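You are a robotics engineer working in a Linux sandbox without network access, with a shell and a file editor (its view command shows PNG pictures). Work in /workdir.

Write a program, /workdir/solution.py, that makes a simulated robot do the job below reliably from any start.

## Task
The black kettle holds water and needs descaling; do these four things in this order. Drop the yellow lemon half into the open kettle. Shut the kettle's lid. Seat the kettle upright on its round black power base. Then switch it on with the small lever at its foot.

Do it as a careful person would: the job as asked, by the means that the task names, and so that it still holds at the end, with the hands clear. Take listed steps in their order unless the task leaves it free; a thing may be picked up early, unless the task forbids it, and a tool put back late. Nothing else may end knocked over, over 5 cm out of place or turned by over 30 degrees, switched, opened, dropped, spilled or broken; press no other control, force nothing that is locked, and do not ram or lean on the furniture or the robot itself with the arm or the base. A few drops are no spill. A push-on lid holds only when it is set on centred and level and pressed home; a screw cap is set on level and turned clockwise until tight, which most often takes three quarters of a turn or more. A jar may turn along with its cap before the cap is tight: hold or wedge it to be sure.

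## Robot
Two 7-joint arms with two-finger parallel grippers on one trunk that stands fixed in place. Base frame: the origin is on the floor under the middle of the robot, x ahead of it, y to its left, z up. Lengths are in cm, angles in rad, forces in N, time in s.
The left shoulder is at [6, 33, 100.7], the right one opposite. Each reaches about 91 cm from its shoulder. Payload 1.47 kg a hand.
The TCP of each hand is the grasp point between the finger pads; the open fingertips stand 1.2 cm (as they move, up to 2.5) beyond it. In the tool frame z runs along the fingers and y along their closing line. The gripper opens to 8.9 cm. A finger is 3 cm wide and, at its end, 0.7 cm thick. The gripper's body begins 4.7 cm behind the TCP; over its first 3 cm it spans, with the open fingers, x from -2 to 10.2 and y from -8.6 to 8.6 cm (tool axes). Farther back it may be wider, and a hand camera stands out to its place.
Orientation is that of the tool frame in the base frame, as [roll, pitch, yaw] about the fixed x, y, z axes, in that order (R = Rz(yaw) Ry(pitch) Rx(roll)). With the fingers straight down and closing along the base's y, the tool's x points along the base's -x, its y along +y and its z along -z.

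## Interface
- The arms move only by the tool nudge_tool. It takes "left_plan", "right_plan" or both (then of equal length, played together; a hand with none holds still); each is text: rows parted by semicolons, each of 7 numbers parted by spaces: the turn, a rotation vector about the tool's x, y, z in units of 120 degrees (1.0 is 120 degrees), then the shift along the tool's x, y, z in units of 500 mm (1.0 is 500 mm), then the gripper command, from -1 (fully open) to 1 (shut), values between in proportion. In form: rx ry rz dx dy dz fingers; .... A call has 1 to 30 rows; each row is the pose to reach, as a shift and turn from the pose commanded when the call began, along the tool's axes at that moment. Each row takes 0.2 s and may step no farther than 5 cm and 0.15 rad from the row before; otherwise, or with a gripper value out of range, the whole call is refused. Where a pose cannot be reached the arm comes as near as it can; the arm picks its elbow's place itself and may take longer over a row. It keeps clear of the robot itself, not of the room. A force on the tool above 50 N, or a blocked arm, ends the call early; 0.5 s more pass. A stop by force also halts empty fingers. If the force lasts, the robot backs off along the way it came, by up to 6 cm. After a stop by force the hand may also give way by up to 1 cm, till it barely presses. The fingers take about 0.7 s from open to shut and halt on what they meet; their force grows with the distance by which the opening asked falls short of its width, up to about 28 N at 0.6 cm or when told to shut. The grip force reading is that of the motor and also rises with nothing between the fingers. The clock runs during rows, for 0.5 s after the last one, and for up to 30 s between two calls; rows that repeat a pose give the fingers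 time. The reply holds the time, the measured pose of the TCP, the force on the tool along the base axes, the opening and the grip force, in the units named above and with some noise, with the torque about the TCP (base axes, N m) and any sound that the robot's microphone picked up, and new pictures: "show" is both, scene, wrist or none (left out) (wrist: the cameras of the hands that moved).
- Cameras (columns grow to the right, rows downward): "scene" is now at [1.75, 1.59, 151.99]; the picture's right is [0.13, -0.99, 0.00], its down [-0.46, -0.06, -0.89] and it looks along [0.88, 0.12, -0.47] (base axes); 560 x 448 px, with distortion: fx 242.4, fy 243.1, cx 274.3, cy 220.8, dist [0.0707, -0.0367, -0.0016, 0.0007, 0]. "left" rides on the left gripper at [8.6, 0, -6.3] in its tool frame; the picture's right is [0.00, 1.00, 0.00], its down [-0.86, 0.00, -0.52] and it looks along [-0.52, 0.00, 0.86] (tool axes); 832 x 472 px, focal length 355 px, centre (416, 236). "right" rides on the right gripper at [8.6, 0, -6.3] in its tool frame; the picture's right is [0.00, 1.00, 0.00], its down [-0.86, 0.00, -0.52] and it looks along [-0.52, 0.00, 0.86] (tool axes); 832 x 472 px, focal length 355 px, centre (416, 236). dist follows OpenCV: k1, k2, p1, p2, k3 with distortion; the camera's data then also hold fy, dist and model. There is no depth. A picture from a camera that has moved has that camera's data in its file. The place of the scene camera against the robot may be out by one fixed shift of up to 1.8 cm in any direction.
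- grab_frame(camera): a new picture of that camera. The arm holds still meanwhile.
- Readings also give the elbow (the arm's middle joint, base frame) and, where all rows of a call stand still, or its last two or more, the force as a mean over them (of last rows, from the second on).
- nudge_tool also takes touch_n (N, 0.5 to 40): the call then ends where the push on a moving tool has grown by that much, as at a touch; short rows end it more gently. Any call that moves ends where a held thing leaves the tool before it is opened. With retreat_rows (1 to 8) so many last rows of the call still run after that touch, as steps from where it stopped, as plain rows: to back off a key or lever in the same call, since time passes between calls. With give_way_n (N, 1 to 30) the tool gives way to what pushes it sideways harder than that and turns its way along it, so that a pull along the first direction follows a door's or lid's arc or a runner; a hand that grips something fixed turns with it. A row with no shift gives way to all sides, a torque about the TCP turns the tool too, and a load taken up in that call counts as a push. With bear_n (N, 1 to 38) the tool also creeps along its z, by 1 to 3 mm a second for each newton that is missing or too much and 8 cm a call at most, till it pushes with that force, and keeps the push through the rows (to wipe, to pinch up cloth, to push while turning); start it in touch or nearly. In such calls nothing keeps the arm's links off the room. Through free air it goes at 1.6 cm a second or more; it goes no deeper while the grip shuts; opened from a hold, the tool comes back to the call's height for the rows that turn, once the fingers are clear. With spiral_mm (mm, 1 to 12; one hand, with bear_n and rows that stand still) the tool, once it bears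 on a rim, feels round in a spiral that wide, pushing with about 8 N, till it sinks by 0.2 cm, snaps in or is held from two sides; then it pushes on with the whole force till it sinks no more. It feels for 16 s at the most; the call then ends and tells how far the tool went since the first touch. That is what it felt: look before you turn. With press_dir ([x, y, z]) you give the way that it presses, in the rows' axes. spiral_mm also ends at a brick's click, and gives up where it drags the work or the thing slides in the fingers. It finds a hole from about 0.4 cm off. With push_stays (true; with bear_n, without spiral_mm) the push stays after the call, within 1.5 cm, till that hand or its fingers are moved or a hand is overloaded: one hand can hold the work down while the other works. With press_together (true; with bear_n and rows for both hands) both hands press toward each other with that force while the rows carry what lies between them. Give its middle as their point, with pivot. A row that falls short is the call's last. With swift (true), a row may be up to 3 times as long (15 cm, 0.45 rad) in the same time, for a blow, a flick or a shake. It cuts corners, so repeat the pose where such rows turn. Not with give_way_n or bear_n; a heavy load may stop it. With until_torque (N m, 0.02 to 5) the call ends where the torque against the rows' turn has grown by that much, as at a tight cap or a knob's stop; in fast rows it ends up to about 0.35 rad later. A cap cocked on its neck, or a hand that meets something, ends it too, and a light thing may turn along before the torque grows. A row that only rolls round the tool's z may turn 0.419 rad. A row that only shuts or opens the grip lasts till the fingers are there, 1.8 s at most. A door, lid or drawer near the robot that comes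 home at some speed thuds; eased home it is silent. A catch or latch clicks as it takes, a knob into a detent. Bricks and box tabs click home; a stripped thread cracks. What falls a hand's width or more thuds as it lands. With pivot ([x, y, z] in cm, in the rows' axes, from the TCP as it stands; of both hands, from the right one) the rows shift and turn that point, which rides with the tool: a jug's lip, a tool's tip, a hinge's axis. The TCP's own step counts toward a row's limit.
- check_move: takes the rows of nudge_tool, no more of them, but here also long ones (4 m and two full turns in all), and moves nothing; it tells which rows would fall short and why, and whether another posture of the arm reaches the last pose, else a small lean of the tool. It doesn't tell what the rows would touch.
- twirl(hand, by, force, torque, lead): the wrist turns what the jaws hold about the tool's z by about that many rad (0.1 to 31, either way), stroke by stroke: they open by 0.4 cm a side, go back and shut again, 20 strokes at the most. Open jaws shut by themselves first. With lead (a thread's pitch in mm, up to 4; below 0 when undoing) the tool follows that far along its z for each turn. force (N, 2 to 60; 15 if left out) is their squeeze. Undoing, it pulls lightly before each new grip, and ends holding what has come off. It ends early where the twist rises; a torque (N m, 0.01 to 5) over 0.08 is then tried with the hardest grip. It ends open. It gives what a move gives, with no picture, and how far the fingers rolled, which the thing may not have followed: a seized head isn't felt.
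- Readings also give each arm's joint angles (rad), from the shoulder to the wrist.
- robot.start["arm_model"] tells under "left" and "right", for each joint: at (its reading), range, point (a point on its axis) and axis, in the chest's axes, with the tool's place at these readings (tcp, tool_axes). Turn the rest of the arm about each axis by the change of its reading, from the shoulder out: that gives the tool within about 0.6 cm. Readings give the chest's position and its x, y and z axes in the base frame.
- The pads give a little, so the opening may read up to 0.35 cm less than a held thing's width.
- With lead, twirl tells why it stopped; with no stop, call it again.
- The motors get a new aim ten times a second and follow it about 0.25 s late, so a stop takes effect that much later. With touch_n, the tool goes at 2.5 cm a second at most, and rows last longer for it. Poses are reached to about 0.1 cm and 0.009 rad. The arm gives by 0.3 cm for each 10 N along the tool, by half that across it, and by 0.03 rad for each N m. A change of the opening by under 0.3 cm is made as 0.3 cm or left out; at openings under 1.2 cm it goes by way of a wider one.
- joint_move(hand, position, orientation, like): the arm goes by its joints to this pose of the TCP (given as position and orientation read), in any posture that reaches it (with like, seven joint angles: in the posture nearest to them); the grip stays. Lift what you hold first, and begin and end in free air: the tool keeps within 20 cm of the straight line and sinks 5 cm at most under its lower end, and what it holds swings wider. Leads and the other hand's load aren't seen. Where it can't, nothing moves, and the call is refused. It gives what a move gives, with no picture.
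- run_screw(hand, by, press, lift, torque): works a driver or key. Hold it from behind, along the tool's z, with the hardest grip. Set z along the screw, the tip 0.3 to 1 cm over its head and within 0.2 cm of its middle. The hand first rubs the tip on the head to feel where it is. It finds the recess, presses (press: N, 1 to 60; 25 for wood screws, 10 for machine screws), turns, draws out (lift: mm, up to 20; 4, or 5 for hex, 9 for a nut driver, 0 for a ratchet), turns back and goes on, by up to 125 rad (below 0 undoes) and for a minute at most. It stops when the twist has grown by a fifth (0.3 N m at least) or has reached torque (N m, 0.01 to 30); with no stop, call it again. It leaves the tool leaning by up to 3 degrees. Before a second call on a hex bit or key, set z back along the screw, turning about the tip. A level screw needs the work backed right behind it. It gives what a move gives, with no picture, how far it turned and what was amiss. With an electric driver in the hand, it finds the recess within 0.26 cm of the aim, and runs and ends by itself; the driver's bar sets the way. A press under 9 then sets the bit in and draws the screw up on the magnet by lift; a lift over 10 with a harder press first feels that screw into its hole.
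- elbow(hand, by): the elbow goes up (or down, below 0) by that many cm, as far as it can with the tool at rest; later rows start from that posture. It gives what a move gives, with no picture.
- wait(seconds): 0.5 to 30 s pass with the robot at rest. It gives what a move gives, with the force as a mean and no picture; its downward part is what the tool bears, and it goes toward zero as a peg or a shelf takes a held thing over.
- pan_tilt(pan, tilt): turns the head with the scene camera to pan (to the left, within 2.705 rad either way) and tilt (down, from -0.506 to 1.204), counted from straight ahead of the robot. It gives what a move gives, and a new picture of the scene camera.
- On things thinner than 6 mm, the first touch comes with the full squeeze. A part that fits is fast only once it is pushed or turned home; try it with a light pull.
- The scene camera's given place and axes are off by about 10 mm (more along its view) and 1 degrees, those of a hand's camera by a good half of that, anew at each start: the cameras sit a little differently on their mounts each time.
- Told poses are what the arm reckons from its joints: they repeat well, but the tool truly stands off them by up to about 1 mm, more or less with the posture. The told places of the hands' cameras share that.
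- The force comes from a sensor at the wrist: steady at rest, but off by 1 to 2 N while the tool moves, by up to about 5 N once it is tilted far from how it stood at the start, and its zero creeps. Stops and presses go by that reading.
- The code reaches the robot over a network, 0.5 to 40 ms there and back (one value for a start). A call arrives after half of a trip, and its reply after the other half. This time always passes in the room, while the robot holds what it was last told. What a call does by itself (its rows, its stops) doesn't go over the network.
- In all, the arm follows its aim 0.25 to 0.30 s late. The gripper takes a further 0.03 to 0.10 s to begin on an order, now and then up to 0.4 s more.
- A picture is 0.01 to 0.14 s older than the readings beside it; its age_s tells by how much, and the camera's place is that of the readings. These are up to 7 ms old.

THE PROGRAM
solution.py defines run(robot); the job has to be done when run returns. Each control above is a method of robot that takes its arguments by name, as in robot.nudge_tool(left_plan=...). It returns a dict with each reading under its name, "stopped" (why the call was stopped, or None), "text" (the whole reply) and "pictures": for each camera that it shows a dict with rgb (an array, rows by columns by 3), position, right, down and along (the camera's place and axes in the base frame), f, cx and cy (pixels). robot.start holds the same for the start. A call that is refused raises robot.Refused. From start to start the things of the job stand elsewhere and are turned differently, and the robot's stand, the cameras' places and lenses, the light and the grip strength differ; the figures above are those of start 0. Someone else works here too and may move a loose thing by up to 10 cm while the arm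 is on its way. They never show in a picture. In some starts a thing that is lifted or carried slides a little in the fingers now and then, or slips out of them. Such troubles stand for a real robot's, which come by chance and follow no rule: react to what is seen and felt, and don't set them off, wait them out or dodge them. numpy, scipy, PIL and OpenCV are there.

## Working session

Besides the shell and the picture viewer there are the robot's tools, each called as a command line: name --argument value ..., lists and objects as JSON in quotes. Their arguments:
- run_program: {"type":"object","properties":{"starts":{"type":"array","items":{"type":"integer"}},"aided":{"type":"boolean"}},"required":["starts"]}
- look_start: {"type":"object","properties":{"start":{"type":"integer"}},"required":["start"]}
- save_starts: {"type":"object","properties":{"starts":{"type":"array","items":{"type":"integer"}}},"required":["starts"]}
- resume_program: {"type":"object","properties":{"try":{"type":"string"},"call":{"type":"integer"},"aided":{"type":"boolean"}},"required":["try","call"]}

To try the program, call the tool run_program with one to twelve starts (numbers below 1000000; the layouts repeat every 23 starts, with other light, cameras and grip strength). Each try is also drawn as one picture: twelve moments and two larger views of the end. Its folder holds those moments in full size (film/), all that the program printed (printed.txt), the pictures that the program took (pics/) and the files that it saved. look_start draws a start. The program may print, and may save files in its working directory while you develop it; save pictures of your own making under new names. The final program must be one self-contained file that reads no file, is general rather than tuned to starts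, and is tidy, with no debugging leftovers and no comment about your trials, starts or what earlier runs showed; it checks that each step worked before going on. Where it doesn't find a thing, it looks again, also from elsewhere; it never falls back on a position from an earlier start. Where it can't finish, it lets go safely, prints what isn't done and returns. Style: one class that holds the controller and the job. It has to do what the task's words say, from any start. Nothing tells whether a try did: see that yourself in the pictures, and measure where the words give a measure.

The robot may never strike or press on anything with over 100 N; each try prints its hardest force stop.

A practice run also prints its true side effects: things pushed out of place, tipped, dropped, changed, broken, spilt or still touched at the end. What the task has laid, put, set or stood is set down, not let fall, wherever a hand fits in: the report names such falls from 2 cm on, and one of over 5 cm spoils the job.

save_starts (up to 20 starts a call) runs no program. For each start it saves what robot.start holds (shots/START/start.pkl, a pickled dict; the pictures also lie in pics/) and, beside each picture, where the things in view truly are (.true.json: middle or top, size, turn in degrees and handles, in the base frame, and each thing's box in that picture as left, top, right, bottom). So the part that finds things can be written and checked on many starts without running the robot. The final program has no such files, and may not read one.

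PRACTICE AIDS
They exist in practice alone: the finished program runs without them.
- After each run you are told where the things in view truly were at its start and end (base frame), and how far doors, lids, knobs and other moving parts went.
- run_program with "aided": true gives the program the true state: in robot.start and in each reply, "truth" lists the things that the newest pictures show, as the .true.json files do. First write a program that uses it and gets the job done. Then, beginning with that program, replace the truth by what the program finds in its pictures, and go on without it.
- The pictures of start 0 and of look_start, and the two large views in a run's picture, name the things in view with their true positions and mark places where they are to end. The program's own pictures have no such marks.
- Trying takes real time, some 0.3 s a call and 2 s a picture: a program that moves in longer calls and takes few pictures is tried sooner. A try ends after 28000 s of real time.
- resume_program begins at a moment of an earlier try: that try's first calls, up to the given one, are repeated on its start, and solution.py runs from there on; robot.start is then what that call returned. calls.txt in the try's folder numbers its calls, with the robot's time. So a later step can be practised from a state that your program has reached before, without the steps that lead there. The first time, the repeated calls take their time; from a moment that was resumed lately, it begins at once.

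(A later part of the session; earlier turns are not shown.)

```bash
cd /workdir; cat src/a_head.py src/b_arm.py src/e0_job_core.py
```

```text
"""Descale a kettle: lemon in, lid shut, kettle on its base, lever down.

Lengths are in cm and angles in rad. The pose of a thing is (x, y, z, yaw, tilt about x, tilt
about y). A kettle's own x axis runs from the middle of its foot toward its handle. The counter's
own frame lies at its front right corner, x toward the wall and y toward the sink.
"""
import math
from collections import namedtuple
from contextlib import suppress
from functools import partial
from itertools import cycle, product

import cv2
import numpy as np
from scipy import ndimage
from scipy.linalg import block_diag
from scipy.spatial.transform import Rotation

HANDS = ("left", "right")
OTHER = {"left": "right", "right": "left"}
UP = np.array([0.0, 0.0, 1.0])


def unit(v):
    v = np.asarray(v, float)
    return v / (np.linalg.norm(v, axis=-1, keepdims=True) + 1e-12)


def wrap(angle):
    return (angle + np.pi) % (2 * np.pi) - np.pi


def bearing(v):
    return np.arctan2(v[..., 1], v[..., 0])


def _turn(angle, i, j):
    angle = np.asarray(angle, float)
    m = np.zeros(angle.shape + (3, 3))
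    m[..., i, i] = m[..., j, j] = np.cos(angle)
    m[..., j, i] = np.sin(angle)
    m[..., i, j] = -m[..., j, i]
    m[..., 3 - i - j, 3 - i - j] = 1.0
    return m


def rot_y(angle):
    return _turn(angle, 2, 0)


def rot_z(angle):
    return _turn(angle, 0, 1)


def rot(vector):
    return Rotation.from_rotvec(vector).as_matrix()


def rotvec(matrix):
    return Rotation.from_matrix(matrix).as_rotvec()


def axes_of(pose):
    return rot([pose[4], pose[5], 0.0]) @ rot_z(pose[3])


def frames_of(scene):
    return {name: (pose[:3], axes_of(pose)) for name, pose in scene.items()}


def placed(pose, points):
    """Points of a thing's own frame, in the base frame."""
    return np.asarray(points, float) @ axes_of(pose).T + pose[:3]


def pose_of(origin, axes):
    """The pose of a thing that stands about upright."""
    tilt = np.cross(UP, axes[:, 2])
    tilt *= math.acos(min(axes[2, 2], 1.0)) / (np.linalg.norm(tilt) + 1e-12)
    return np.r_[origin, bearing((rot(-tilt) @ axes)[:, 0]), tilt[:2]]


def aim(azimuth, pitch, roll=0.0):
    """Tool axes with the fingers along the azimuth, pitched down; camera on top at roll 0."""
    level = np.array([[0.0, 0.0, 1.0], [0.0, -1.0, 0.0], [1.0, 0.0, 0.0]])
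    return rot_z(azimuth) @ rot_y(pitch) @ level @ rot_z(roll)


def lathe(profile, centre=(0.0, 0.0), count=48):
    """Points of a body of revolution, from (radius, height) pairs."""
    a = np.linspace(0, 2 * np.pi, count, endpoint=False)
    return np.vstack([np.c_[centre[0] + r * np.cos(a), centre[1] + r * np.sin(a), np.full(count, z)]
                      for r, z in profile])


def ball(centre, radii):
    profile = [(math.cos(a), math.sin(a)) for a in np.linspace(-1.4, 1.4, 9)]
    return lathe(profile, count=16) * radii + centre


def box(xs, ys, zs):
    return np.array([(x, y, z) for x in xs for y in ys for z in zs], float)


# The arms: two mirrored chains of joints that turn about z, y, z, y, z, y, z.
SHOULDER = {"left": np.array([6.0, 33.0, 100.7]), "right": np.array([6.0, -33.0, 100.7])}
SIGNS = {"left": np.array([-1.0, 1, -1, 1, -1, 1, -1]), "right": np.ones(7)}
UPPER_ARM = np.array([5.25, 0.0, 29.3])
FOREARM = np.array([-7.75, 0.0, 34.25])
WRIST_TO_TCP = np.array([-7.6, 0.0, 24.68])
FLANGE = np.diag([-1.0, -1.0, 1.0])
LOWEST = np.array([-3.054, -2.024, -3.054, -0.052, -3.054, -1.658, -3.054])
HIGHEST = np.array([3.054, 2.059, 3.054, 3.159, 3.054, 3.106, 3.054])
ELBOW_STRAIGHT = 0.4
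REST = np.array([-0.51, -0.58, -0.21, 2.24, 1.39, 1.53, -1.66])
RAISED = np.array([-0.02, -0.45, 0.14, 1.73, 0.58, 0.95, -0.58])
WIDE = np.array([-0.49, -0.6, 0.01, 2.03, 0.71, 1.01, -1.01])
# These postures look at this point ahead. A place to look from is such a posture, how much of the
# way the arms turn from there toward the work, and how far the head glances to the work's left.
AHEAD = np.array([72.0, 0.0, 0.0])
VANTAGES = ((REST, 1, 0.07), (RAISED, 1, -0.05), (WIDE, 0, 0.3), (REST, 1, -0.3))
OPEN = 8.9

# Balls that fill the right arm: the joint that carries each, its place from that joint, its radius.
ARM_BALLS = np.array([
    (2, -5, 0, -8, 5.8), (2, 0, 0, 0, 5.8),
    (3, 0, -8.5, 0, 5.8), (3, -4, -8.5, 6, 5.5), (3, -7.75, -8, 12, 5.8), (3, -7.75, 0, 12.5, 5.6),
    (4, 0, 0, -15, 5), (4, 0, -4, -9, 5), (4, 0, -6.5, -4, 4.5), (4, 0, -6, 0, 4.8),
    (5, 0, 0.5, 0, 5.2), (5, -6.5, 0, -0.5, 5), (5, -7.6, 0, 5.5, 4.5)])


def chain(hand, joints):
    """Origin and axes of each of the seven joints; the last pair is the tool's pose."""
    joints = np.asarray(joints) * SIGNS[hand]
    axes = [rot_z(joints[..., 0])]
    for k in range(1, 7):
        axes.append(axes[-1] @ (rot_y if k % 2 else rot_z)(joints[..., k]))
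    axes[6] = axes[6] @ FLANGE
    elbow = SHOULDER[hand] + axes[2] @ UPPER_ARM
    wrist = elbow + axes[3] @ FOREARM
    shoulder = np.broadcast_to(SHOULDER[hand], elbow.shape)
    origins = [shoulder, shoulder, elbow, elbow, wrist, wrist, wrist + axes[5] @ WRIST_TO_TCP]
    return np.stack(origins, -2), np.stack(axes, -3)


def postures(hand, point, axes):
    """Joint angles that reach a tool pose, for a sweep of the last joint."""
    last = np.linspace(-2.95, 2.95, 61)
    sixth = axes @ FLANGE @ rot_z(-last)
    wrist = point - sixth @ WRIST_TO_TCP - SHOULDER[hand]
    upper, fore = np.linalg.norm(UPPER_ARM), np.linalg.norm(FOREARM)
    bend = ((wrist ** 2).sum(1) - upper ** 2 - fore ** 2) / (2 * upper * fore)
    elbow = np.arccos(np.clip(bend, -1, 1)) + ELBOW_STRAIGHT
    fourth, line = rot_y(elbow), unit(wrist)
    own_line = unit(UPPER_ARM + fourth @ FOREARM)
    own_hinge = np.broadcast_to([0.0, 1.0, 0.0], line.shape)
    own = np.stack([own_line, own_hinge, np.cross(own_line, own_hinge)], 1)
    # The arm swivels about the shoulder-wrist line until the fifth and sixth axes are square.
    along = (sixth[:, :, 1] * line).sum(1)
    across = sixth[:, :, 1] - along[:, None] * line
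    fifth = (own @ fourth[:, :, 2:])[..., 0]
    swivel = -fifth[:, 0] * along / (fifth[:, 2] * np.linalg.norm(across, axis=1) + 1e-9)
    possible = (np.abs(bend) < 1) & (np.abs(swivel) < 1)
    found = []
    for angle in np.arccos(np.clip(swivel, -1, 1)) * [[1], [-1]]:
        normal = (np.cos(angle)[:, None] * unit(across)
                  + np.sin(angle)[:, None] * np.cross(line, unit(across)))
        third = np.stack([line, np.cross(normal, line), normal], 2) @ own
        rest = (third @ fourth).transpose(0, 2, 1) @ sixth
        for s in (1, -1):
            found.append(np.c_[
                np.arctan2(s * third[:, 1, 2], s * third[:, 0, 2]),
                s * np.arccos(np.clip(third[:, 2, 2], -1, 1)),
                np.arctan2(s * third[:, 2, 1], -s * third[:, 2, 0]), elbow,
                np.arctan2(-rest[:, 0, 1], rest[:, 1, 1]),
                np.arctan2(-rest[:, 2, 0], rest[:, 2, 2]), last][possible])
    found = np.vstack(found) * SIGNS[hand]
    return found[((found > LOWEST) & (found < HIGHEST)).all(1)]


def track(hand, joints, point, axes):
    """The least joint motion that takes the tool to a near pose, and by how much it misses."""
    for _ in range(3):
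        origins, frames = chain(hand, joints)
        hinges = np.stack([frames[:, k, :, 1 if k % 2 else 2] for k in range(7)], 1)
        hinges = hinges * SIGNS[hand][:, None]
        slope = np.concatenate([np.cross(hinges, origins[:, 6:] - origins) / 30, hinges], 2)
        miss = np.c_[(point - origins[:, 6]) / 30, np.cross(frames[:, 6], axes, axis=1).sum(2) / 2]
        square = slope.transpose(0, 2, 1) @ slope + 1e-4 * np.eye(6)
        joints = joints + (slope @ np.linalg.solve(square, miss[..., None]))[..., 0]
    return joints, 30 * np.linalg.norm(miss, axis=1)


def stretch(hand, points, axes):
    """How near to its shoulder the wrist can be with the tool at this pose."""
    offset = points - WRIST_TO_TCP[2] * axes[..., 2] - SHOULDER[hand]
    along = (offset * axes[..., 2]).sum(-1)
    across = np.linalg.norm(offset - along[..., None] * axes[..., 2], axis=-1)
    return np.hypot(along, across + WRIST_TO_TCP[0])


def droop(hand, joints):
    """How far the elbow swings out below the hand; the arm will not keep to such a posture."""
    elbow, wrist, tool = np.moveaxis(chain(hand, joints)[0][..., 2::2, :] - SHOULDER[hand], -2, 0)
    swivel = np.arccos((unit(np.cross(wrist, elbow)) * unit(np.cross(wrist, UP))).sum(-1))
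    return np.maximum(np.minimum(swivel - 0.8, (tool[..., 2] - elbow[..., 2] + 3) / 15), 0)


def shoulder_torque(hand, joints, place, weight):
    """What the shoulder bears (N m) of its elbow, wrist and hand, and of a weight at a place."""
    origins, axes = chain(hand, joints)
    places = np.concatenate([origins[..., 2::2, :], place[..., None, :]], -2) - SHOULDER[hand]
    return np.abs((places @ axes[..., 0, :, :1])[..., 0] @ [41, 30, 8, weight]) / 100


def fingertip(gap):
    """How far the fingertips stand beyond the TCP."""
    return 2.5 - 1.3 * (gap / OPEN) ** 2.5


def sized(centres, radii):
    return np.concatenate([centres, np.broadcast_to(radii, centres[..., :1].shape)], -1)


def hand_balls(points, axes, gap):
    """Balls (x, y, z, radius) that fill the hand; the first ten are its fingers."""
    gap = np.asarray(gap, float)
    tip, half = fingertip(gap), gap / 2
    rows = [(x, side * (half + out), tip - back, radius) for side in (1, -1)
            for x, out, back, radius in ((0.8, 0.35, 0.7, 0.75), (-0.8, 0.35, 0.7, 0.75),
                                         (0, 0.5, 2.6, 1.5), (0, 1.3, 5.2, 1.7), (0, 2.6, 8, 1.7))]
    rows += [(0, side * y, z, radius) for side in (1, -1)
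             for y, z, radius in ((2.6, -7.8, 3.0), (2.2, -11.5, 3.7))]
    rows += [(0, 0, -15.5, 4.5), (9.1, 0, -8, 2.4), (5.5, 0, -10.5, 1.6)]
    local = np.stack([np.stack(np.broadcast_arrays(*row, gap)[:4], -1) for row in rows], -2)
    return sized(points[..., None, :] + local[..., :3] @ np.swapaxes(axes, -1, -2), local[..., 3:])


def arm_balls(hand, joints, gap):
    """Balls that fill an arm and then its hand."""
    origins, axes = chain(hand, joints)
    joint = ARM_BALLS[:, 0].astype(int)
    local = ARM_BALLS[:, 1:4] * [1, SIGNS[hand][0], 1]
    centres = origins[..., joint, :] + (axes[..., joint, :, :] @ local[..., None])[..., 0]
    return np.concatenate([sized(centres, ARM_BALLS[:, 4:]),
                           hand_balls(origins[..., 6, :], axes[..., 6, :, :], gap)], -2)


def clear_of(balls, posts):
    """Each ball's distance to the nearest upright cylinder (x, y, radius, bottom, top)."""
    x, y, z, radius = np.moveaxis(balls, -1, 0).astype(np.float32)
    least = np.full(x.shape, 99.0, np.float32)
    for px, py, width, bottom, top in np.asarray(posts, np.float32):
        side = np.sqrt((x - px) ** 2 + (y - py) ** 2) - width
        over = np.maximum(z - top, bottom - z)
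        least = np.minimum(least, np.sqrt(np.maximum(side, 0) ** 2 + np.maximum(over, 0) ** 2))
    return least - radius


class Setback(Exception):
    """A step did not go as meant; it is begun anew."""


class Descaler:
    """Sees the kitchen, plans the arms' routes and does the job."""

    def __init__(self, robot):
        self.robot = robot
        self.state = dict(robot.start)
        self.asked = {hand: OPEN for hand in HANDS}
        self.rest = {hand: REST for hand in HANDS}
        self.sounds = ""
        self.random = np.random.default_rng(0)
        self.mounts = np.zeros(6 * len(CAMERAS))
        self.mount_trust = MOUNT_TRUST
        self.sights = {}
        self.fingers_seen = {hand: 0.42 for hand in HANDS}
        self.views = []
        self.poses = {}
        self.lid = "open"
        self.hold = None
        self.idle = {hand: [] for hand in HANDS}
        self.way_out = []
        self.lemon_way = None
        self.fell_over_mouth = False
        self.lemon_inside = False
        self.switched_on = False
        self.shifts = 0
        self.slants = cycle((0.0, 1.1, -1.1))

    # ---------------------------------------------------------------- moving

    def call(self, control, **arguments):
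        try:
            reply = getattr(self.robot, control)(**arguments)
        except self.robot.Refused as refusal:
            raise Setback(f"{control} was refused: {refusal}") from refusal
        self.state.update(reply)
        lines = reply["text"].splitlines()
        self.sounds += "".join(line for line in lines if line.startswith("heard"))
        return reply

    def tool(self, hand):
        return (np.array(self.state[hand + "_position"]),
                Rotation.from_euler("xyz", self.state[hand + "_orientation"]).as_matrix())

    def joints(self, hand):
        return np.array(self.state[hand + "_joint angles"])

    def gap(self, hand):
        return self.state[hand + "_finger_gap"]

    def force(self, hand):
        return np.array(self.state[hand + "_ft_force"])

    def tare(self, hand):
        """Notes where a hand points in free air, and what its force sensor reads meanwhile."""
        self.idle[hand].append(np.r_[self.tool(hand)[1][:, 2], self.force(hand)])

    def push(self, hand):
        """The force on a hand, less what its sensor reads in free air when it points that way."""
        last = self.idle[hand][-1]
        ways, forces = np.hsplit(self.idle[hand] - last, 2)
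        slope = np.linalg.solve(ways.T @ ways + 0.03 * np.eye(3), ways.T @ forces)
        return self.force(hand) - last[3:] - (self.tool(hand)[1][:, 2] - last[:3]) @ slope

    def lemon_hand(self):
        """The hand that holds the lemon, if one does."""
        for hand in HANDS:
            if self.asked[hand] == LEMON_GRIP and self.gap(hand) > LEMON_GRIP + 0.15:
                return hand
        return None

    def rows(self, hand, turns, shifts, **options):
        """Plays turns and shifts in the tool's axes; returns why the arm was stopped, if it was."""
        fingers = np.full(len(turns), 1 - 2 * self.asked[hand] / OPEN)
        table = np.c_[turns / (2 * np.pi / 3), shifts / 50, fingers]
        text = "; ".join(" ".join(f"{value:.5f}" for value in row) for row in table)
        return self.call("nudge_tool", **{hand + "_plan": text}, **options)["stopped"]

    def grip(self, hand, gap):
        if gap != self.asked[hand] or abs(gap - self.gap(hand)) > 0.5:
            self.asked[hand] = gap
            self.rows(hand, np.zeros((3, 3)), np.zeros((3, 3)))

    def remaining(self, hand, point, axes):
        """The turn and the shift, in the tool's axes, that take it to a pose."""
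        here, frame = self.tool(hand)
        return rotvec(frame.T @ axes), (point - here) @ frame

    def move(self, hand, point, axes, pace=3.0, **options):
        """Takes the tool through free air along a straight line, at about pace cm a row."""
        for attempt in range(8):
            turn, shift = self.remaining(hand, point, axes)
            miss = max(np.linalg.norm(shift), 30 * np.linalg.norm(turn))
            if miss < 0.25 + 0.15 * attempt:
                return
            part = min(1.0, 27 * pace / miss)
            count = math.ceil(part * miss / pace) + 1
            shares = part * (1 - np.cos(np.pi * np.r_[1:count + 1, count] / count))[:, None] / 2
            stopped = self.rows(hand, shares * turn, shares * shift, **options)
            if stopped or np.linalg.norm(self.force(hand)) > 24:
                raise Setback(stopped or f"the {hand} hand presses on something")
        raise Setback(f"the {hand} arm falls short")

    def feel(self, hand, point, axes, force, pace=0.5):
        """Takes the tool slowly toward a pose; tells whether it met something on the way."""
        for _ in range(2):
            turn, shift = self.remaining(hand, point, axes)
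            miss = max(np.linalg.norm(shift), 30 * np.linalg.norm(turn))
            if miss > 0.3:
                count = min(math.ceil(miss / pace), 29)
                shares = np.r_[1:count + 1, count][:, None] / count
                if self.rows(hand, shares * turn, shares * shift, touch_n=force):
                    return True
        return False

    def astray(self, hand, joints):
        """How far any part of an arm is from where a posture would put it."""
        there, here = (arm_balls(hand, each, OPEN) for each in (joints, self.joints(hand)))
        return np.linalg.norm(there - here, axis=1).max()

    def travel(self, hand, goal):
        """Takes an arm by its joints to a posture, round whatever is in the way."""
        for attempt in range(6):
            if self.astray(hand, goal) < 4 + attempt:
                return
            for joints in self.legs(hand, goal):
                point, axes = (each[6] for each in chain(hand, joints))
                angles = Rotation.from_matrix(axes).as_euler("xyz")
                try:
                    reply = self.call("joint_move", hand=hand, position=point.tolist(),
                                      orientation=angles.tolist(), like=joints.tolist())
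                except Setback:
                    break
                if reply["stopped"]:
                    raise Setback(reply["stopped"])
                self.tare(hand)
                if self.astray(hand, joints) > 6:
                    break
        if np.linalg.norm(self.tool(hand)[0] - chain(hand, goal)[0][6]) > 3:
            raise Setback(f"the {hand} arm finds no way")
```

```bash
cd /workdir; cat src/f_job_plan.py
```

```text
    # ---------------------------------------------------------------- planning

    def rooms(self, hand, balls, frames, other_joints=None):
        """Each ball's distance to each thing, to the counter top and to the rest of the robot."""
        other_joints = self.rest[OTHER[hand]] if other_joints is None else other_joints
        other = arm_balls(OTHER[hand], other_joints, OPEN)[1::2]
        robot = TRUNK + [(x, y, r + 2, z - r - 2, z + r + 2) for x, y, z, r in other]
        rooms = {"robot": clear_of(balls, robot),
                 "top": balls[..., 2] - balls[..., 3] - COUNTER_TOP}
        if not {"kettle", "counter"} <= set(self.poses):
            frames = dict(frames, unseen=(np.zeros(3), rot_z(bearing(self.focus()))))
        for name, (origin, axes) in frames.items():
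            own = sized((balls[..., :3] - origin[..., None, :]) @ axes, balls[..., 3:])
            rooms[name] = clear_of(own, POSTS.get(name) or KETTLE_POSTS + LID_POSTS[self.lid])
        return rooms

    def lookout(self, hand, posture, share):
        """A posture turned about the shoulder toward the work, as far as there is room."""
        turn = wrap(bearing(self.focus() - SHOULDER[hand]) - bearing(AHEAD - SHOULDER[hand]))
        aside = np.linspace(-0.8, 0.8, 17)
        options = posture + np.outer(share * turn + aside, SIGNS[hand] * np.eye(7)[0])
        rooms = self.rooms(hand, arm_balls(hand, options, OPEN), frames_of(self.poses))
        room = np.min([each.min(1) for each in rooms.values()], 0)
        return options[np.argmin(np.abs(aside) + 0.3 * np.maximum(2.5 - room, 0))]

    def hand_cost(self, hand, route, scene):
        """Rates the variants of a route by what the hand and its load meet on the way."""
        points, axes, gaps, touch, marks = steps_of(route.stops)
        frames = frames_of(scene)
        cost = route.cost + 2 * shortfall(-stretch(hand, points, axes).max(1), -64.3, -52)
        if route.path:
            held = np.clip(np.arange(len(gaps)), marks[2], marks[-3])
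            turn = axes[:, held] @ np.swapaxes(axes[:, marks[2], None], 2, 3)
            offset = frames["kettle"][0] - points[:, marks[2], None]
            origin = points[:, held] + (turn @ offset[..., None])[..., 0]
            frames["kettle"] = origin, turn @ frames["kettle"][1]
            lifted = (each[:, marks[3]:marks[-4] + 1] for each in frames["kettle"])
            cost = cost + self.load_cost(hand, scene, *lifted)
        for name, room in self.rooms(hand, hand_balls(points, axes, gaps), frames).items():
            if name in ("top", route.thing):
                room[:, touch, :10] = 99
            cost = cost + 2 * shortfall(room.min((1, 2)), 0.2, 2.5)
        return cost, points, axes, frames

    def load_cost(self, hand, scene, origins, axes):
        """Rates the way of a carried kettle; it may stay as close to things as it begins."""
        centres = origins[..., None, :] + KETTLE_BALLS[:, :3] @ np.swapaxes(axes, -1, -2)
        others = frames_of({name: pose for name, pose in scene.items() if name != "kettle"})
        rooms = self.rooms(hand, sized(centres, KETTLE_BALLS[:, 3:]), others)
        cost = 0.3 * np.maximum(6 - inside_counter(scene, origins).min(1), 0)
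        for name in set(rooms) - {"top"}:
            room = rooms[name].min(2)
            cost = cost + 2 * shortfall(room.min(1) + np.maximum(0.8 - room[:, 0], 0), 0.2, 1.4)
        return cost

    def arm_cost(self, hand, joints, points, axes, frames):
        """Rates postures to begin routes from by how the arm fares along them."""
        path, miss = [joints], 0
        for k in range(1, points.shape[1]):
            joints, off = track(hand, joints, points[:, k], axes[:, k])
            path.append(joints)
            miss = np.maximum(miss, off)
        path = np.stack(path, 1)
        cost = (shortfall(np.minimum(path - LOWEST, HIGHEST - path).min((1, 2)), 0.12, 0.5)
                + shortfall(path[..., 3].min(1), 0.6, 1.3)
                + shortfall(path[..., 1].min(1), -0.95, -0.6)
                + shortfall(-np.abs(np.diff(path, axis=1)).max((1, 2)), -0.55, -0.2)
                + shortfall(-miss, -0.2, -0.1)
                + 0.12 * np.linalg.norm(path[:, 0] - self.rest[hand], axis=1)
                + 8 * droop(hand, path[:, 0]))
        kettle = frames["kettle"][0]
        if kettle.ndim > 1:
            torque = shoulder_torque(hand, path, kettle, KETTLE_WEIGHT) * aloft(kettle)
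            cost = cost + 2 * shortfall(-torque.max(1), -46.5, -41)
        balls = arm_balls(hand, path, OPEN)[..., :len(ARM_BALLS), :]
        for room in self.rooms(hand, balls, frames).values():
            cost = cost + 2 * shortfall(room.min((1, 2)), 1.0, 5.0)
        return cost

    def plan(self, builder, hand):
        """The best variant of a route for a hand; it cannot be done if its cost is FORBIDDEN."""
        best = Plan(np.inf, hand, builder, None, None)
        draws = self.random.random((500, CHOICES))
        for scatter in (0.15, 0.08, 0.04, 0.02, 0.0):
            route = builder(self.poses, hand, draws)
            cost, points, axes, frames = self.hand_cost(hand, route, self.poses)
            order = np.argsort(cost + 8 * scatter * self.random.random(len(cost)))[:20]
            starts = [(k, joints) for k in order if cost[k] < FORBIDDEN
                      for joints in self.openings(hand, points[k, 0], axes[k, 0])]
            if starts:
                own, joints = map(np.array, zip(*starts))
                if route.path:
                    frames["kettle"] = [each[own] for each in frames["kettle"]]
                total = cost[own] + self.arm_cost(hand, joints, points[own], axes[own], frames)
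                first = total.argmin()
                if total[first] < best.cost:
                    best = Plan(total[first], hand, builder, draws[own[first], None], joints[first])
                order = list(dict.fromkeys(own[np.argsort(total)]))
            parents = draws[self.random.choice(order[:6], 160)]
            draws = np.clip(parents + self.random.normal(0, scatter, parents.shape), 0, 1)
            if best.cost >= FORBIDDEN:
                draws = np.vstack([draws, self.random.random((300, CHOICES))])
        return best

    def openings(self, hand, point, axes):
        """A few postures that reach a gate with the elbow up and not leaning far back."""
        found = postures(hand, point, axes)
        found = found[(found[:, 1] > -0.8) & (found[:, 1] < 1.75) & (np.abs(found[:, 0]) < 2.2)]
        return self.random.permutation(found)[:16]

    def best_plan(self, *builders):
        return min((self.plan(builder, hand) for builder in builders for hand in HANDS),
                   key=lambda plan: plan.cost)

    def seating_plan(self, heading=None):
        """The best way to seat the kettle, with regard to the press on its lever that follows."""
        costs, draws = [], self.random.random((80, CHOICES))
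        seat = self.poses["base"][:3] + SEAT_HEIGHT * UP
        for yaw in YAWS:
            scene = dict(self.poses, kettle=np.r_[seat, yaw, 0, 0])
            costs.append(min(self.hand_cost(hand, lever_route(scene, hand, draws), scene)[0].min()
                             for hand in HANDS))
        costs = np.where(np.array(costs) < FORBIDDEN, costs, 10 * FORBIDDEN)
        return self.best_plan(partial(seat_route, costs, heading))

    def way_cost(self, hand, ways):
        """Rates ways through postures; one may stay as close to things as it begins."""
        balls = arm_balls(hand, ways, self.gap(hand))
        rooms = self.rooms(hand, balls, frames_of(self.poses), self.joints(OTHER[hand]))
        room = np.min([each.min(2) for each in rooms.values()], 0)
        cost = (np.linalg.norm(np.diff(ways, axis=1), axis=2).sum(1)
                + 8 * (np.maximum(1 - room / 7, 0) ** 2).mean(1) + 30 * droop(hand, ways).mean(1)
                + 20 * np.maximum(2 - room.min(1), 0)
                + FORBIDDEN * (room.min(1) < np.minimum(room[:, 0], 1.0) - 0.5))
        if hand == self.lemon_hand():
            inside = inside_counter(self.poses, balls[..., len(ARM_BALLS), :3])
            cost += 0.2 * np.maximum(3 - inside, 0).mean(1)
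        return cost

    def legs(self, hand, goal):
        """Postures a short leg apart on the clearest of many ways to a goal, each by one corner."""
        start, shares = self.joints(hand), np.linspace(0, 1, 13)[:, None]
        middle = (start + goal) / 2
        reach, rise = self.random.random((2, 200, 1))
        detours = rise * (RAISED - middle) + self.random.normal(0, 0.4, (200, 7))
        corners = middle + reach ** 2 * detours
        for scatter in (0.3, 0.2, 0.1, 0.0):
            corners = np.clip(corners, LOWEST + 0.2, HIGHEST - 0.2)
            corners[:, [1, 3]] = np.maximum(corners[:, [1, 3]], [-0.7, 0.7])
            cost = self.way_cost(hand, np.concatenate(
                [start + shares * (corners[:, None] - start),
                 corners[:, None] + shares[1:] * (goal - corners[:, None])], 1))
            best = corners[np.argsort(cost)[:4]]
            corners = np.vstack([best, self.random.normal(np.repeat(best, 20, 0), scatter)])
        legs = []
        for a, b in ((start, best[0]), (best[0], goal)):
            count = math.ceil(np.abs(b - a).max() / 0.65 + 1e-6)
            legs += [a + (b - a) * k / count for k in range(1, count + 1)]
        return legs if cost.min() < FORBIDDEN else []
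```

```bash
cd /workdir; cat src/g_job_steps.py; cat dev/debug.py; cat dev/ed.py dev/mk.sh
```

```text
    # ---------------------------------------------------------------- the job

    def route(self, plan):
        """A plan's route, for the things as they were last seen."""
        return plan.builder(self.poses, plan.hand, plan.draw)

    def stops(self, plan):
        return [(plan.hand, stop.point[0], stop.axes[0]) for stop in self.route(plan).stops]

    def approach(self, plan):
        """Brings the hand to a route's entry, watching the things; returns the route's stops."""
        if plan.cost >= FORBIDDEN:
            raise Setback("no hand finds a route")
        hand, route, before = plan.hand, self.route(plan), dict(self.poses)
        self.travel(OTHER[hand], self.rest[OTHER[hand]])
        if hand != self.lemon_hand():
            self.grip(hand, route.stops[1].gap)
        self.travel(hand, plan.joints)
        for k in (0, 1):
            self.way_out = self.stops(plan)[:k]
            self.move(*self.stops(plan)[k])
            if self.look(route.thing):
                raise Setback(f"the {route.thing} is lost from sight")
            for name, pose in before.items():
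                if differ(name, self.poses[name], pose):
                    raise Setback(f"the {name} has been moved")
        stops = self.stops(plan)
        self.move(*stops[1])
        self.way_out = [stops[1], stops[0]]
        return stops

    def back_out(self):
        while self.way_out:
            self.move(*self.way_out.pop(0))

    def short_of(self, hand, point, axes):
        return np.linalg.norm(self.remaining(hand, point, axes)[1])

    def take_lemon(self):
        plans = [(self.plan(take_route, hand), self.plan(drop_route, hand)) for hand in HANDS]
        take, drop = min(plans, key=lambda pair: pair[0].cost + pair[1].cost)
        if max(take.cost, drop.cost) >= FORBIDDEN:
            self.rearrange()
            return
        stops = self.approach(take)
        self.feel(*stops[2], force=6)
        self.grip(take.hand, LEMON_GRIP)
        self.lemon_way = take.joints, stops
        if not self.lemon_hand():
            self.grip(take.hand, OPEN)
            raise Setback("the fingers missed the lemon")
        del self.poses["lemon"]
        self.fell_over_mouth = False
        self.way_out = stops[3:]
        self.back_out()

    def put_back_lemon(self):
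        joints, stops = self.lemon_way
        self.travel(self.lemon_hand(), joints)
        self.way_out = [stops[1], stops[0]]
        self.move(*stops[1])
        self.feel(*stops[2], force=4)
        self.grip(stops[2][0], OPEN)

    def release_lemon(self, hand):
        plan = self.plan(drop_route, hand)
        if plan.cost >= FORBIDDEN:
            self.put_back_lemon()
            raise Setback(f"the {hand} hand does not reach the kettle's mouth")
        try:
            self.feel(*self.approach(plan)[2], force=5)
            if self.look("kettle") or self.short_of(*self.stops(plan)[2]) > 1.2:
                raise Setback("the lemon is not over the kettle's mouth")
            self.grip(hand, LEMON_FREE)
        finally:
            off_middle = np.linalg.norm(self.tool(hand)[0][:2] - self.poses["kettle"][:2])
            self.fell_over_mouth = not self.lemon_hand() and off_middle < 8
        self.call("wait", seconds=1.0)
        self.look()
        self.lemon_inside = self.lemon_shows_inside()

    def drop_lemon(self):
        if self.lid != "open":
            raise Setback("the lid is not open")
        if not self.lemon_hand():
            if self.find("lemon") or not self.survey("lemon"):
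                self.take_lemon()
            elif self.fell_over_mouth:
                self.lemon_inside = True
            else:
                raise Setback("the lemon is not to be seen")
        if self.lemon_hand():
            self.release_lemon(self.lemon_hand())

    def borne(self):
        """How much of the held kettle's weight the hand bears."""
        return -self.push(self.hold.hand)[2]

    def give_way(self, hand):
        """Follows the push on a hand in small steps until little of it is left."""
        for _ in range(8):
            push = self.push(hand) @ self.tool(hand)[1]
            if np.linalg.norm(push) > 2.8:
                self.rows(hand, np.zeros((2, 3)), np.tile(0.2 * unit(push), (2, 1)))

    def bring(self, origin, yaw, pace):
        """Moves the held kettle to a place, upright; stops if it meets something or slips."""
        axes = rot_z(yaw) @ self.hold.axes.T
        force = 7.5 + np.clip(KETTLE_WEIGHT - self.borne(), 0, KETTLE_WEIGHT)
        self.move(self.hold.hand, origin - axes @ self.hold.offset, axes, pace, touch_n=force)
        self.follow_hand()

    def hover(self, origin, yaw, pace):
        """Brings the held kettle to a place; what it sags or slides is made up for first."""
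        for attempt in range(6):
            kettle = self.poses["kettle"]
            try:
                self.bring(np.r_[kettle[:2], origin[2]], kettle[3], pace=0.8)
                self.bring(origin, yaw, pace)
            except Setback as setback:
                self.look()
                if attempt > 3 or "blocked" in str(setback) or self.borne() < KETTLE_WEIGHT / 2:
                    raise
                continue
            self.look()
            kettle = self.poses["kettle"]
            if abs(kettle[2] - origin[2]) + 8 * np.hypot(*kettle[4:]) < 0.7 or attempt > 1:
                break
        if origin[2] > COUNTER_TOP + 3 and self.borne() < KETTLE_WEIGHT - 3:
            raise Setback("the kettle has slipped in the fingers")

    def take_kettle(self, plan):
        hand, grasp = plan.hand, self.approach(plan)[2]
        opening = self.asked[hand]
        self.tare(hand)
        self.feel(*grasp, force=6)
        if self.short_of(*grasp) > 0.8:
            raise Setback("the fingers ran into the kettle")
        self.grip(hand, 0.0)
        if not max(opening - 3.6, 0.2) < self.gap(hand) < opening - 1.5:
            self.let_go(plan)
            raise Setback("the fingers missed their hold on the kettle")
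        self.note_hold(hand)

    def carry(self, plan):
        """Lifts or slides the kettle along a planned route and lets go of it at the end."""
        self.take_kettle(plan)
        try:
            path = [(origin[0], yaw[0]) for origin, yaw in self.route(plan).path]
            if aloft(path[0][0]):
                self.lift_along(plan, path)
            else:
                self.move(*self.stops(plan)[-3], pace=1.0, touch_n=12)
        finally:
            self.set_down(plan.hand)
            self.let_go(plan)

    def lift_along(self, plan, path):
        """Takes the held kettle through the air to just above its goal, watching the base."""
        first, before, lifted = self.hold, dict(self.poses), path[0]
        try:
            for k in range(len(path) - 1):
                self.hover(*path[k], pace=1.5)
                if np.linalg.norm(self.hold.offset - first.offset) > 4:
                    raise Setback("the kettle hangs askew in the fingers")
                scene = dict(self.poses, kettle=before["kettle"])
                route = plan.builder(scene, plan.hand, plan.draw)
                path = [(origin[0], yaw[0]) for origin, yaw in route.path]
                if (differ("base", scene["base"], before["base"])
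                        and self.hand_cost(plan.hand, route, scene)[0] >= FORBIDDEN):
                    raise Setback("the base has been moved")
            (above, _), (goal, yaw) = path[-2:]
            self.bring(goal + min(above[2] - goal[2], 1.3) * UP, yaw, pace=0.8)
        except Setback:
            self.take_back(*lifted, goal=path[-1][0])
            raise

    def take_back(self, origin, yaw, goal):
        """Returns a kettle whose way was cut short, so that it is not left on the base's edge."""
        self.look()
        for _ in range(3):
            kettle = self.poses["kettle"]
            at_an_end = min(np.linalg.norm(kettle[:2] - end[:2]) for end in (origin, goal)) < 1.2
            if at_an_end or self.gap(self.hold.hand) < 0.2:
                return
            with suppress(Setback):
                self.hover(np.r_[kettle[:2], origin[2]], kettle[3], pace=0.8)
                self.hover(origin, yaw, pace=1.5)

    def set_down(self, hand):
        """Lowers the held kettle until the hand no longer bears it."""
        point, axes = self.tool(hand)
        if self.borne() > 6:
            self.feel(hand, point - 5 * UP, axes, force=self.borne() - 4, pace=0.15)
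        self.give_way(hand)
        self.follow_hand()
        self.hold = None

    def let_go(self, plan):
        """Opens the fingers and draws them off the kettle without taking it along."""
        hand, gap = plan.hand, self.route(plan).stops[2].gap
        for opening in (gap, gap, OPEN, OPEN):
            self.grip(hand, opening)
            self.look()
            gate, entry, grasp = self.stops(plan)[:3]
            self.way_out = [entry, gate]
            self.feel(*grasp, force=4)
            self.give_way(hand)
            if not self.feel(*entry, force=4) and np.linalg.norm(self.push(hand)) < 3.5:
                return

    def rearrange(self):
        """Moves the kettle on the counter so that the hands get at it better."""
        self.shifts += 1
        if self.shifts > 7:
            raise Setback("no place for the kettle helps the hands")
        holds = [handle_hold]
        if self.apart("kettle", "base") > ON_BASE:
            holds += [tow_hold, rim_hold] if self.lid == "open" else [tow_hold]
        self.carry(self.best_plan(*(partial(shift_route, hold) for hold in holds)))

    def shut_lid(self):
        # Only an open kettle can be taken by its rim, so it is put to rights first.
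        plan = self.best_plan(lid_route)
        if max(plan.cost, self.seating_plan().cost) >= (7 if self.shifts < 3 else FORBIDDEN):
            self.rearrange()
            return
        stops = self.approach(plan)
        self.feel(*stops[2], force=8)
        self.way_out, self.lid = stops[3:], "shut"
        self.back_out()

    def seated(self):
        return self.apart("kettle", "base") < 1.1 and np.hypot(*self.poses["kettle"][4:]) < 0.04

    def seat_kettle(self):
        self.switched_on, heading = False, None
        # A kettle that stands in the dish and yet does not sit has the cord under it.
        if self.apart("kettle", "base") < 5:
            plug = placed(self.poses["counter"], FITTINGS["plug"][:2] + (0,))
            heading = bearing(plug - self.poses["base"][:3]) + next(self.slants)
        plan = self.seating_plan(heading)
        if plan.cost < FORBIDDEN:
            self.carry(plan)
        else:
            self.rearrange()

    def switch_on(self):
        plan = self.best_plan(lever_route)
        if plan.cost >= FORBIDDEN:
            self.seat_kettle()
            return
        hand, point, axes = self.approach(plan)[2]
        self.sounds = ""
        self.feel(hand, point - 0.8 * UP, axes, force=5, pace=0.2)
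        self.back_out()
        self.look()
        self.switched_on = self.lamp_glow() > 90 or "click" in self.sounds

    def undone(self):
        """The steps that are still to do, in their order, by what was last seen and heard."""
        steps = [("drop the lemon into the kettle", self.drop_lemon, self.lemon_inside),
                 ("shut the lid", self.shut_lid, self.lid == "shut"),
                 ("seat the kettle on its base", self.seat_kettle, self.seated()),
                 ("switch the kettle on", self.switch_on, self.switched_on)]
        return [(words, step) for words, step, done in steps if not done]

    def retire(self):
        """Lets go of what is still held and takes the arms away."""
        try:
            self.back_out()
            if self.lemon_hand():
                self.put_back_lemon()
                self.back_out()
            for hand in HANDS:
                self.travel(hand, self.rest[hand])
        except Setback as setback:
            print(f"Setback: {setback}.")

    def run(self):
        """Takes stock and does the first step that is not done, until none is left."""
        for _ in range(20):
            try:
                self.back_out()
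                missing = self.survey("kettle", "base", *{"counter"} - set(self.poses))
                if missing:
                    raise Setback(f"the {missing[0]} is not to be seen")
                if not self.undone():
                    print("Done.")
                    return
                words, step = self.undone()[0]
                print(f"Next: {words}.")
                step()
            except (Setback, ValueError) as setback:
                print(f"Setback: {setback}.")
        self.retire()
        print("Not done:", "; ".join(words for words, _ in self.undone()))


def run(robot):
    Descaler(robot).run()


import pickle, time
np.set_printoptions(precision=2, suppress=True, linewidth=170)
import sys, builtins
OUT = sys.stdout
def print(*a, **k):
    if not str(a[0]).startswith('Next'): builtins.print(*a, **k)
    if 'file' not in k and OUT is not sys.stdout: builtins.print('>>>>>>>>>', *a, file=OUT, flush=True)
class Debug(Descaler):
    truth = None
    def __init__(s, robot):
        super().__init__(robot); s.truth = {}; s.log = []; s.calls = []; s.n = 0; s.t0=time.process_time()
    def say(s, *a): print('%3d %5.0f' % (s.n, s.state['clock']), *a, file=OUT, flush=True)
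    def call(s, control, **k):
        s.n += 1
        try: r = super().call(control, **k)
        except Setback as e: s.say('REFUSED', str(e)[:150]); raise
        for t in r.get('truth') or []: s.truth.setdefault(t['name'], {}).update(t)
        for l in r['text'].splitlines():
            if l.startswith('heard'): s.say(l)
        s.calls.append((s.n, control, {a: b for a, b in k.items() if 'plan' not in a}, {a: b for a, b in s.state.items() if a not in ('pictures', 'arm_model')}))
        if r['stopped']: s.say('STOP', r['stopped'][:90], s.state['left_ft_force'], s.state['right_ft_force'])
        return r
    def true(s, n):
        T = s.truth
        if n == 'kettle' and n in T:
            k = T[n]; y = math.radians(k['yaw']); return np.array([k['centre'][0]-3.17*math.cos(y), k['centre'][1]-3.17*math.sin(y), k['centre'][2]-9.8, y, 0, 0])
        if n == 'base' and 'kettle base' in T: b = T['kettle base']; return np.array([*(b.get('top') or b['centre'])[:2], 91, 0, 0, 0])
        if n == 'lemon' and 'lemon half' in T: b = T['lemon half']; return np.array([*b['centre'][:2], b['foot_top_z'][0], 0, 0, 0])
    def fit(s, *a):
        f = super().fit(*a); s.sup.append(round(float(f.support), 2)); return f
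    sup = []
    def look(s, *names):
        before = dict(poses={k: v.copy() for k, v in s.poses.items()}, mounts=s.mounts.copy(), mount_trust=s.mount_trust.copy(), lid=s.lid, hold=s.hold and tuple(s.hold))
        s.line = ''; r = super().look(*names); s.say('look', s.line)
        s.log.append(dict(n=s.n, names=names, before=before, truth=pickle.loads(pickle.dumps(s.truth)), state={k: v for k, v in s.state.items() if k not in ('pictures', 'text', 'arm_model')},
                          pics=[{k: v for k, v in w.items() if k not in ('black', 'yellow', 'green', 'red', 'robot')} for w in s.views]))
        return r
    line = ''
    def find(s, n):
        s.sup = []; ok = super().find(n); s.line += f' {n[0].upper()}' + '/'.join('%d' % (100*v) for v in s.sup[:1] + sorted(s.sup[1:])[-1:])
        if not ok: s.line += 'MISS'
        elif s.true(n) is not None:
            d = s.poses[n] - s.true(n)
            if n == 'lemon': d[:3] = placed(s.poses[n], 2.05 * UP) - s.true(n)[:3]; s.line += 'T%d/%d' % (np.degrees(np.hypot(*s.poses[n][4:])), s.truth['lemon half'].get('tilt', -1))
            s.line += '(%.1f %.1f' % (d[0], d[1])
            if n == 'kettle': s.line += ' z%.1f y%.0f t%.1f/%d' % (d[2], np.degrees(wrap(d[3])), np.degrees(np.hypot(*s.poses[n][4:])), s.truth[n]['tilt'])
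            s.line += ')'
        else: s.line += str(s.poses[n][:4])
        return ok
    def approach(s, plan):
        b = plan.builder; name = b.__name__ if hasattr(b, '__name__') else b.func.__name__ + getattr(b.args[0], '__name__', '') + str(b.args[1:])
        s.say('== approach', name, plan.hand, '%.1f' % plan.cost, plan.draw[0, :6] if plan.draw is not None else '')
        return super().approach(plan)
    def grip(s, hand, gap):
        a = s.asked[hand]; super().grip(hand, gap)
        if gap < a and s.gap(hand) > gap + .1: s.say('grip', gap, s.gap(hand), s.state[hand + '_ft_force'], s.state[hand + '_moment'])
    def lid_standing(s):
        v = super().lid_standing(); s.say('lid %.2f' % v); return v
    def lemon_shows_inside(s):
        v = super().lemon_shows_inside(); s.say('inside', v); return v
    def lamp_glow(s):
        v = super().lamp_glow(); s.say('lamp %.0f' % v); return v
    def run(s):
        try: super().run()
        finally:
            s.say('end cpu %.0f' % (time.process_time()-s.t0)); pickle.dump(s.log, open('log.pkl', 'wb')); pickle.dump(s.calls, open('calls.pkl', 'wb'))
def run(robot):
    global OUT; OUT = open('trace.txt', 'w')
    Debug(robot).run()
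def sub(f,a,b):
    f='/workdir/'+f; s=open(f).read(); assert s.count(a)==1,(f,a,s.count(a)); open(f,'w').write(s.replace(a,b))
def cut(f,a,b,new):
    f='/workdir/'+f; s=open(f).read(); i=s.index(a); j=s.index(b,i) if b else len(s); open(f,'w').write(s[:i]+new+s[j:])
A,B,C,D,R,K,S,P,G=('src/'+f+'.py' for f in 'a_head b_arm c_things d_see dd_routes e0_job_core e_job_see f_job_plan g_job_steps'.split())
#!/bin/sh
# usage: mk.sh [extra files]; builds solution.py from src (plus development extras)
cd /workdir && cat src/a_head.py src/b_arm.py src/c_things.py src/d_see.py src/dd_routes.py src/e0_job_core.py src/e_job_see.py src/f_job_plan.py src/g_job_steps.py "$@" > solution.py && python3 -c "exec(open('solution.py').read())" && wc -l solution.py
```

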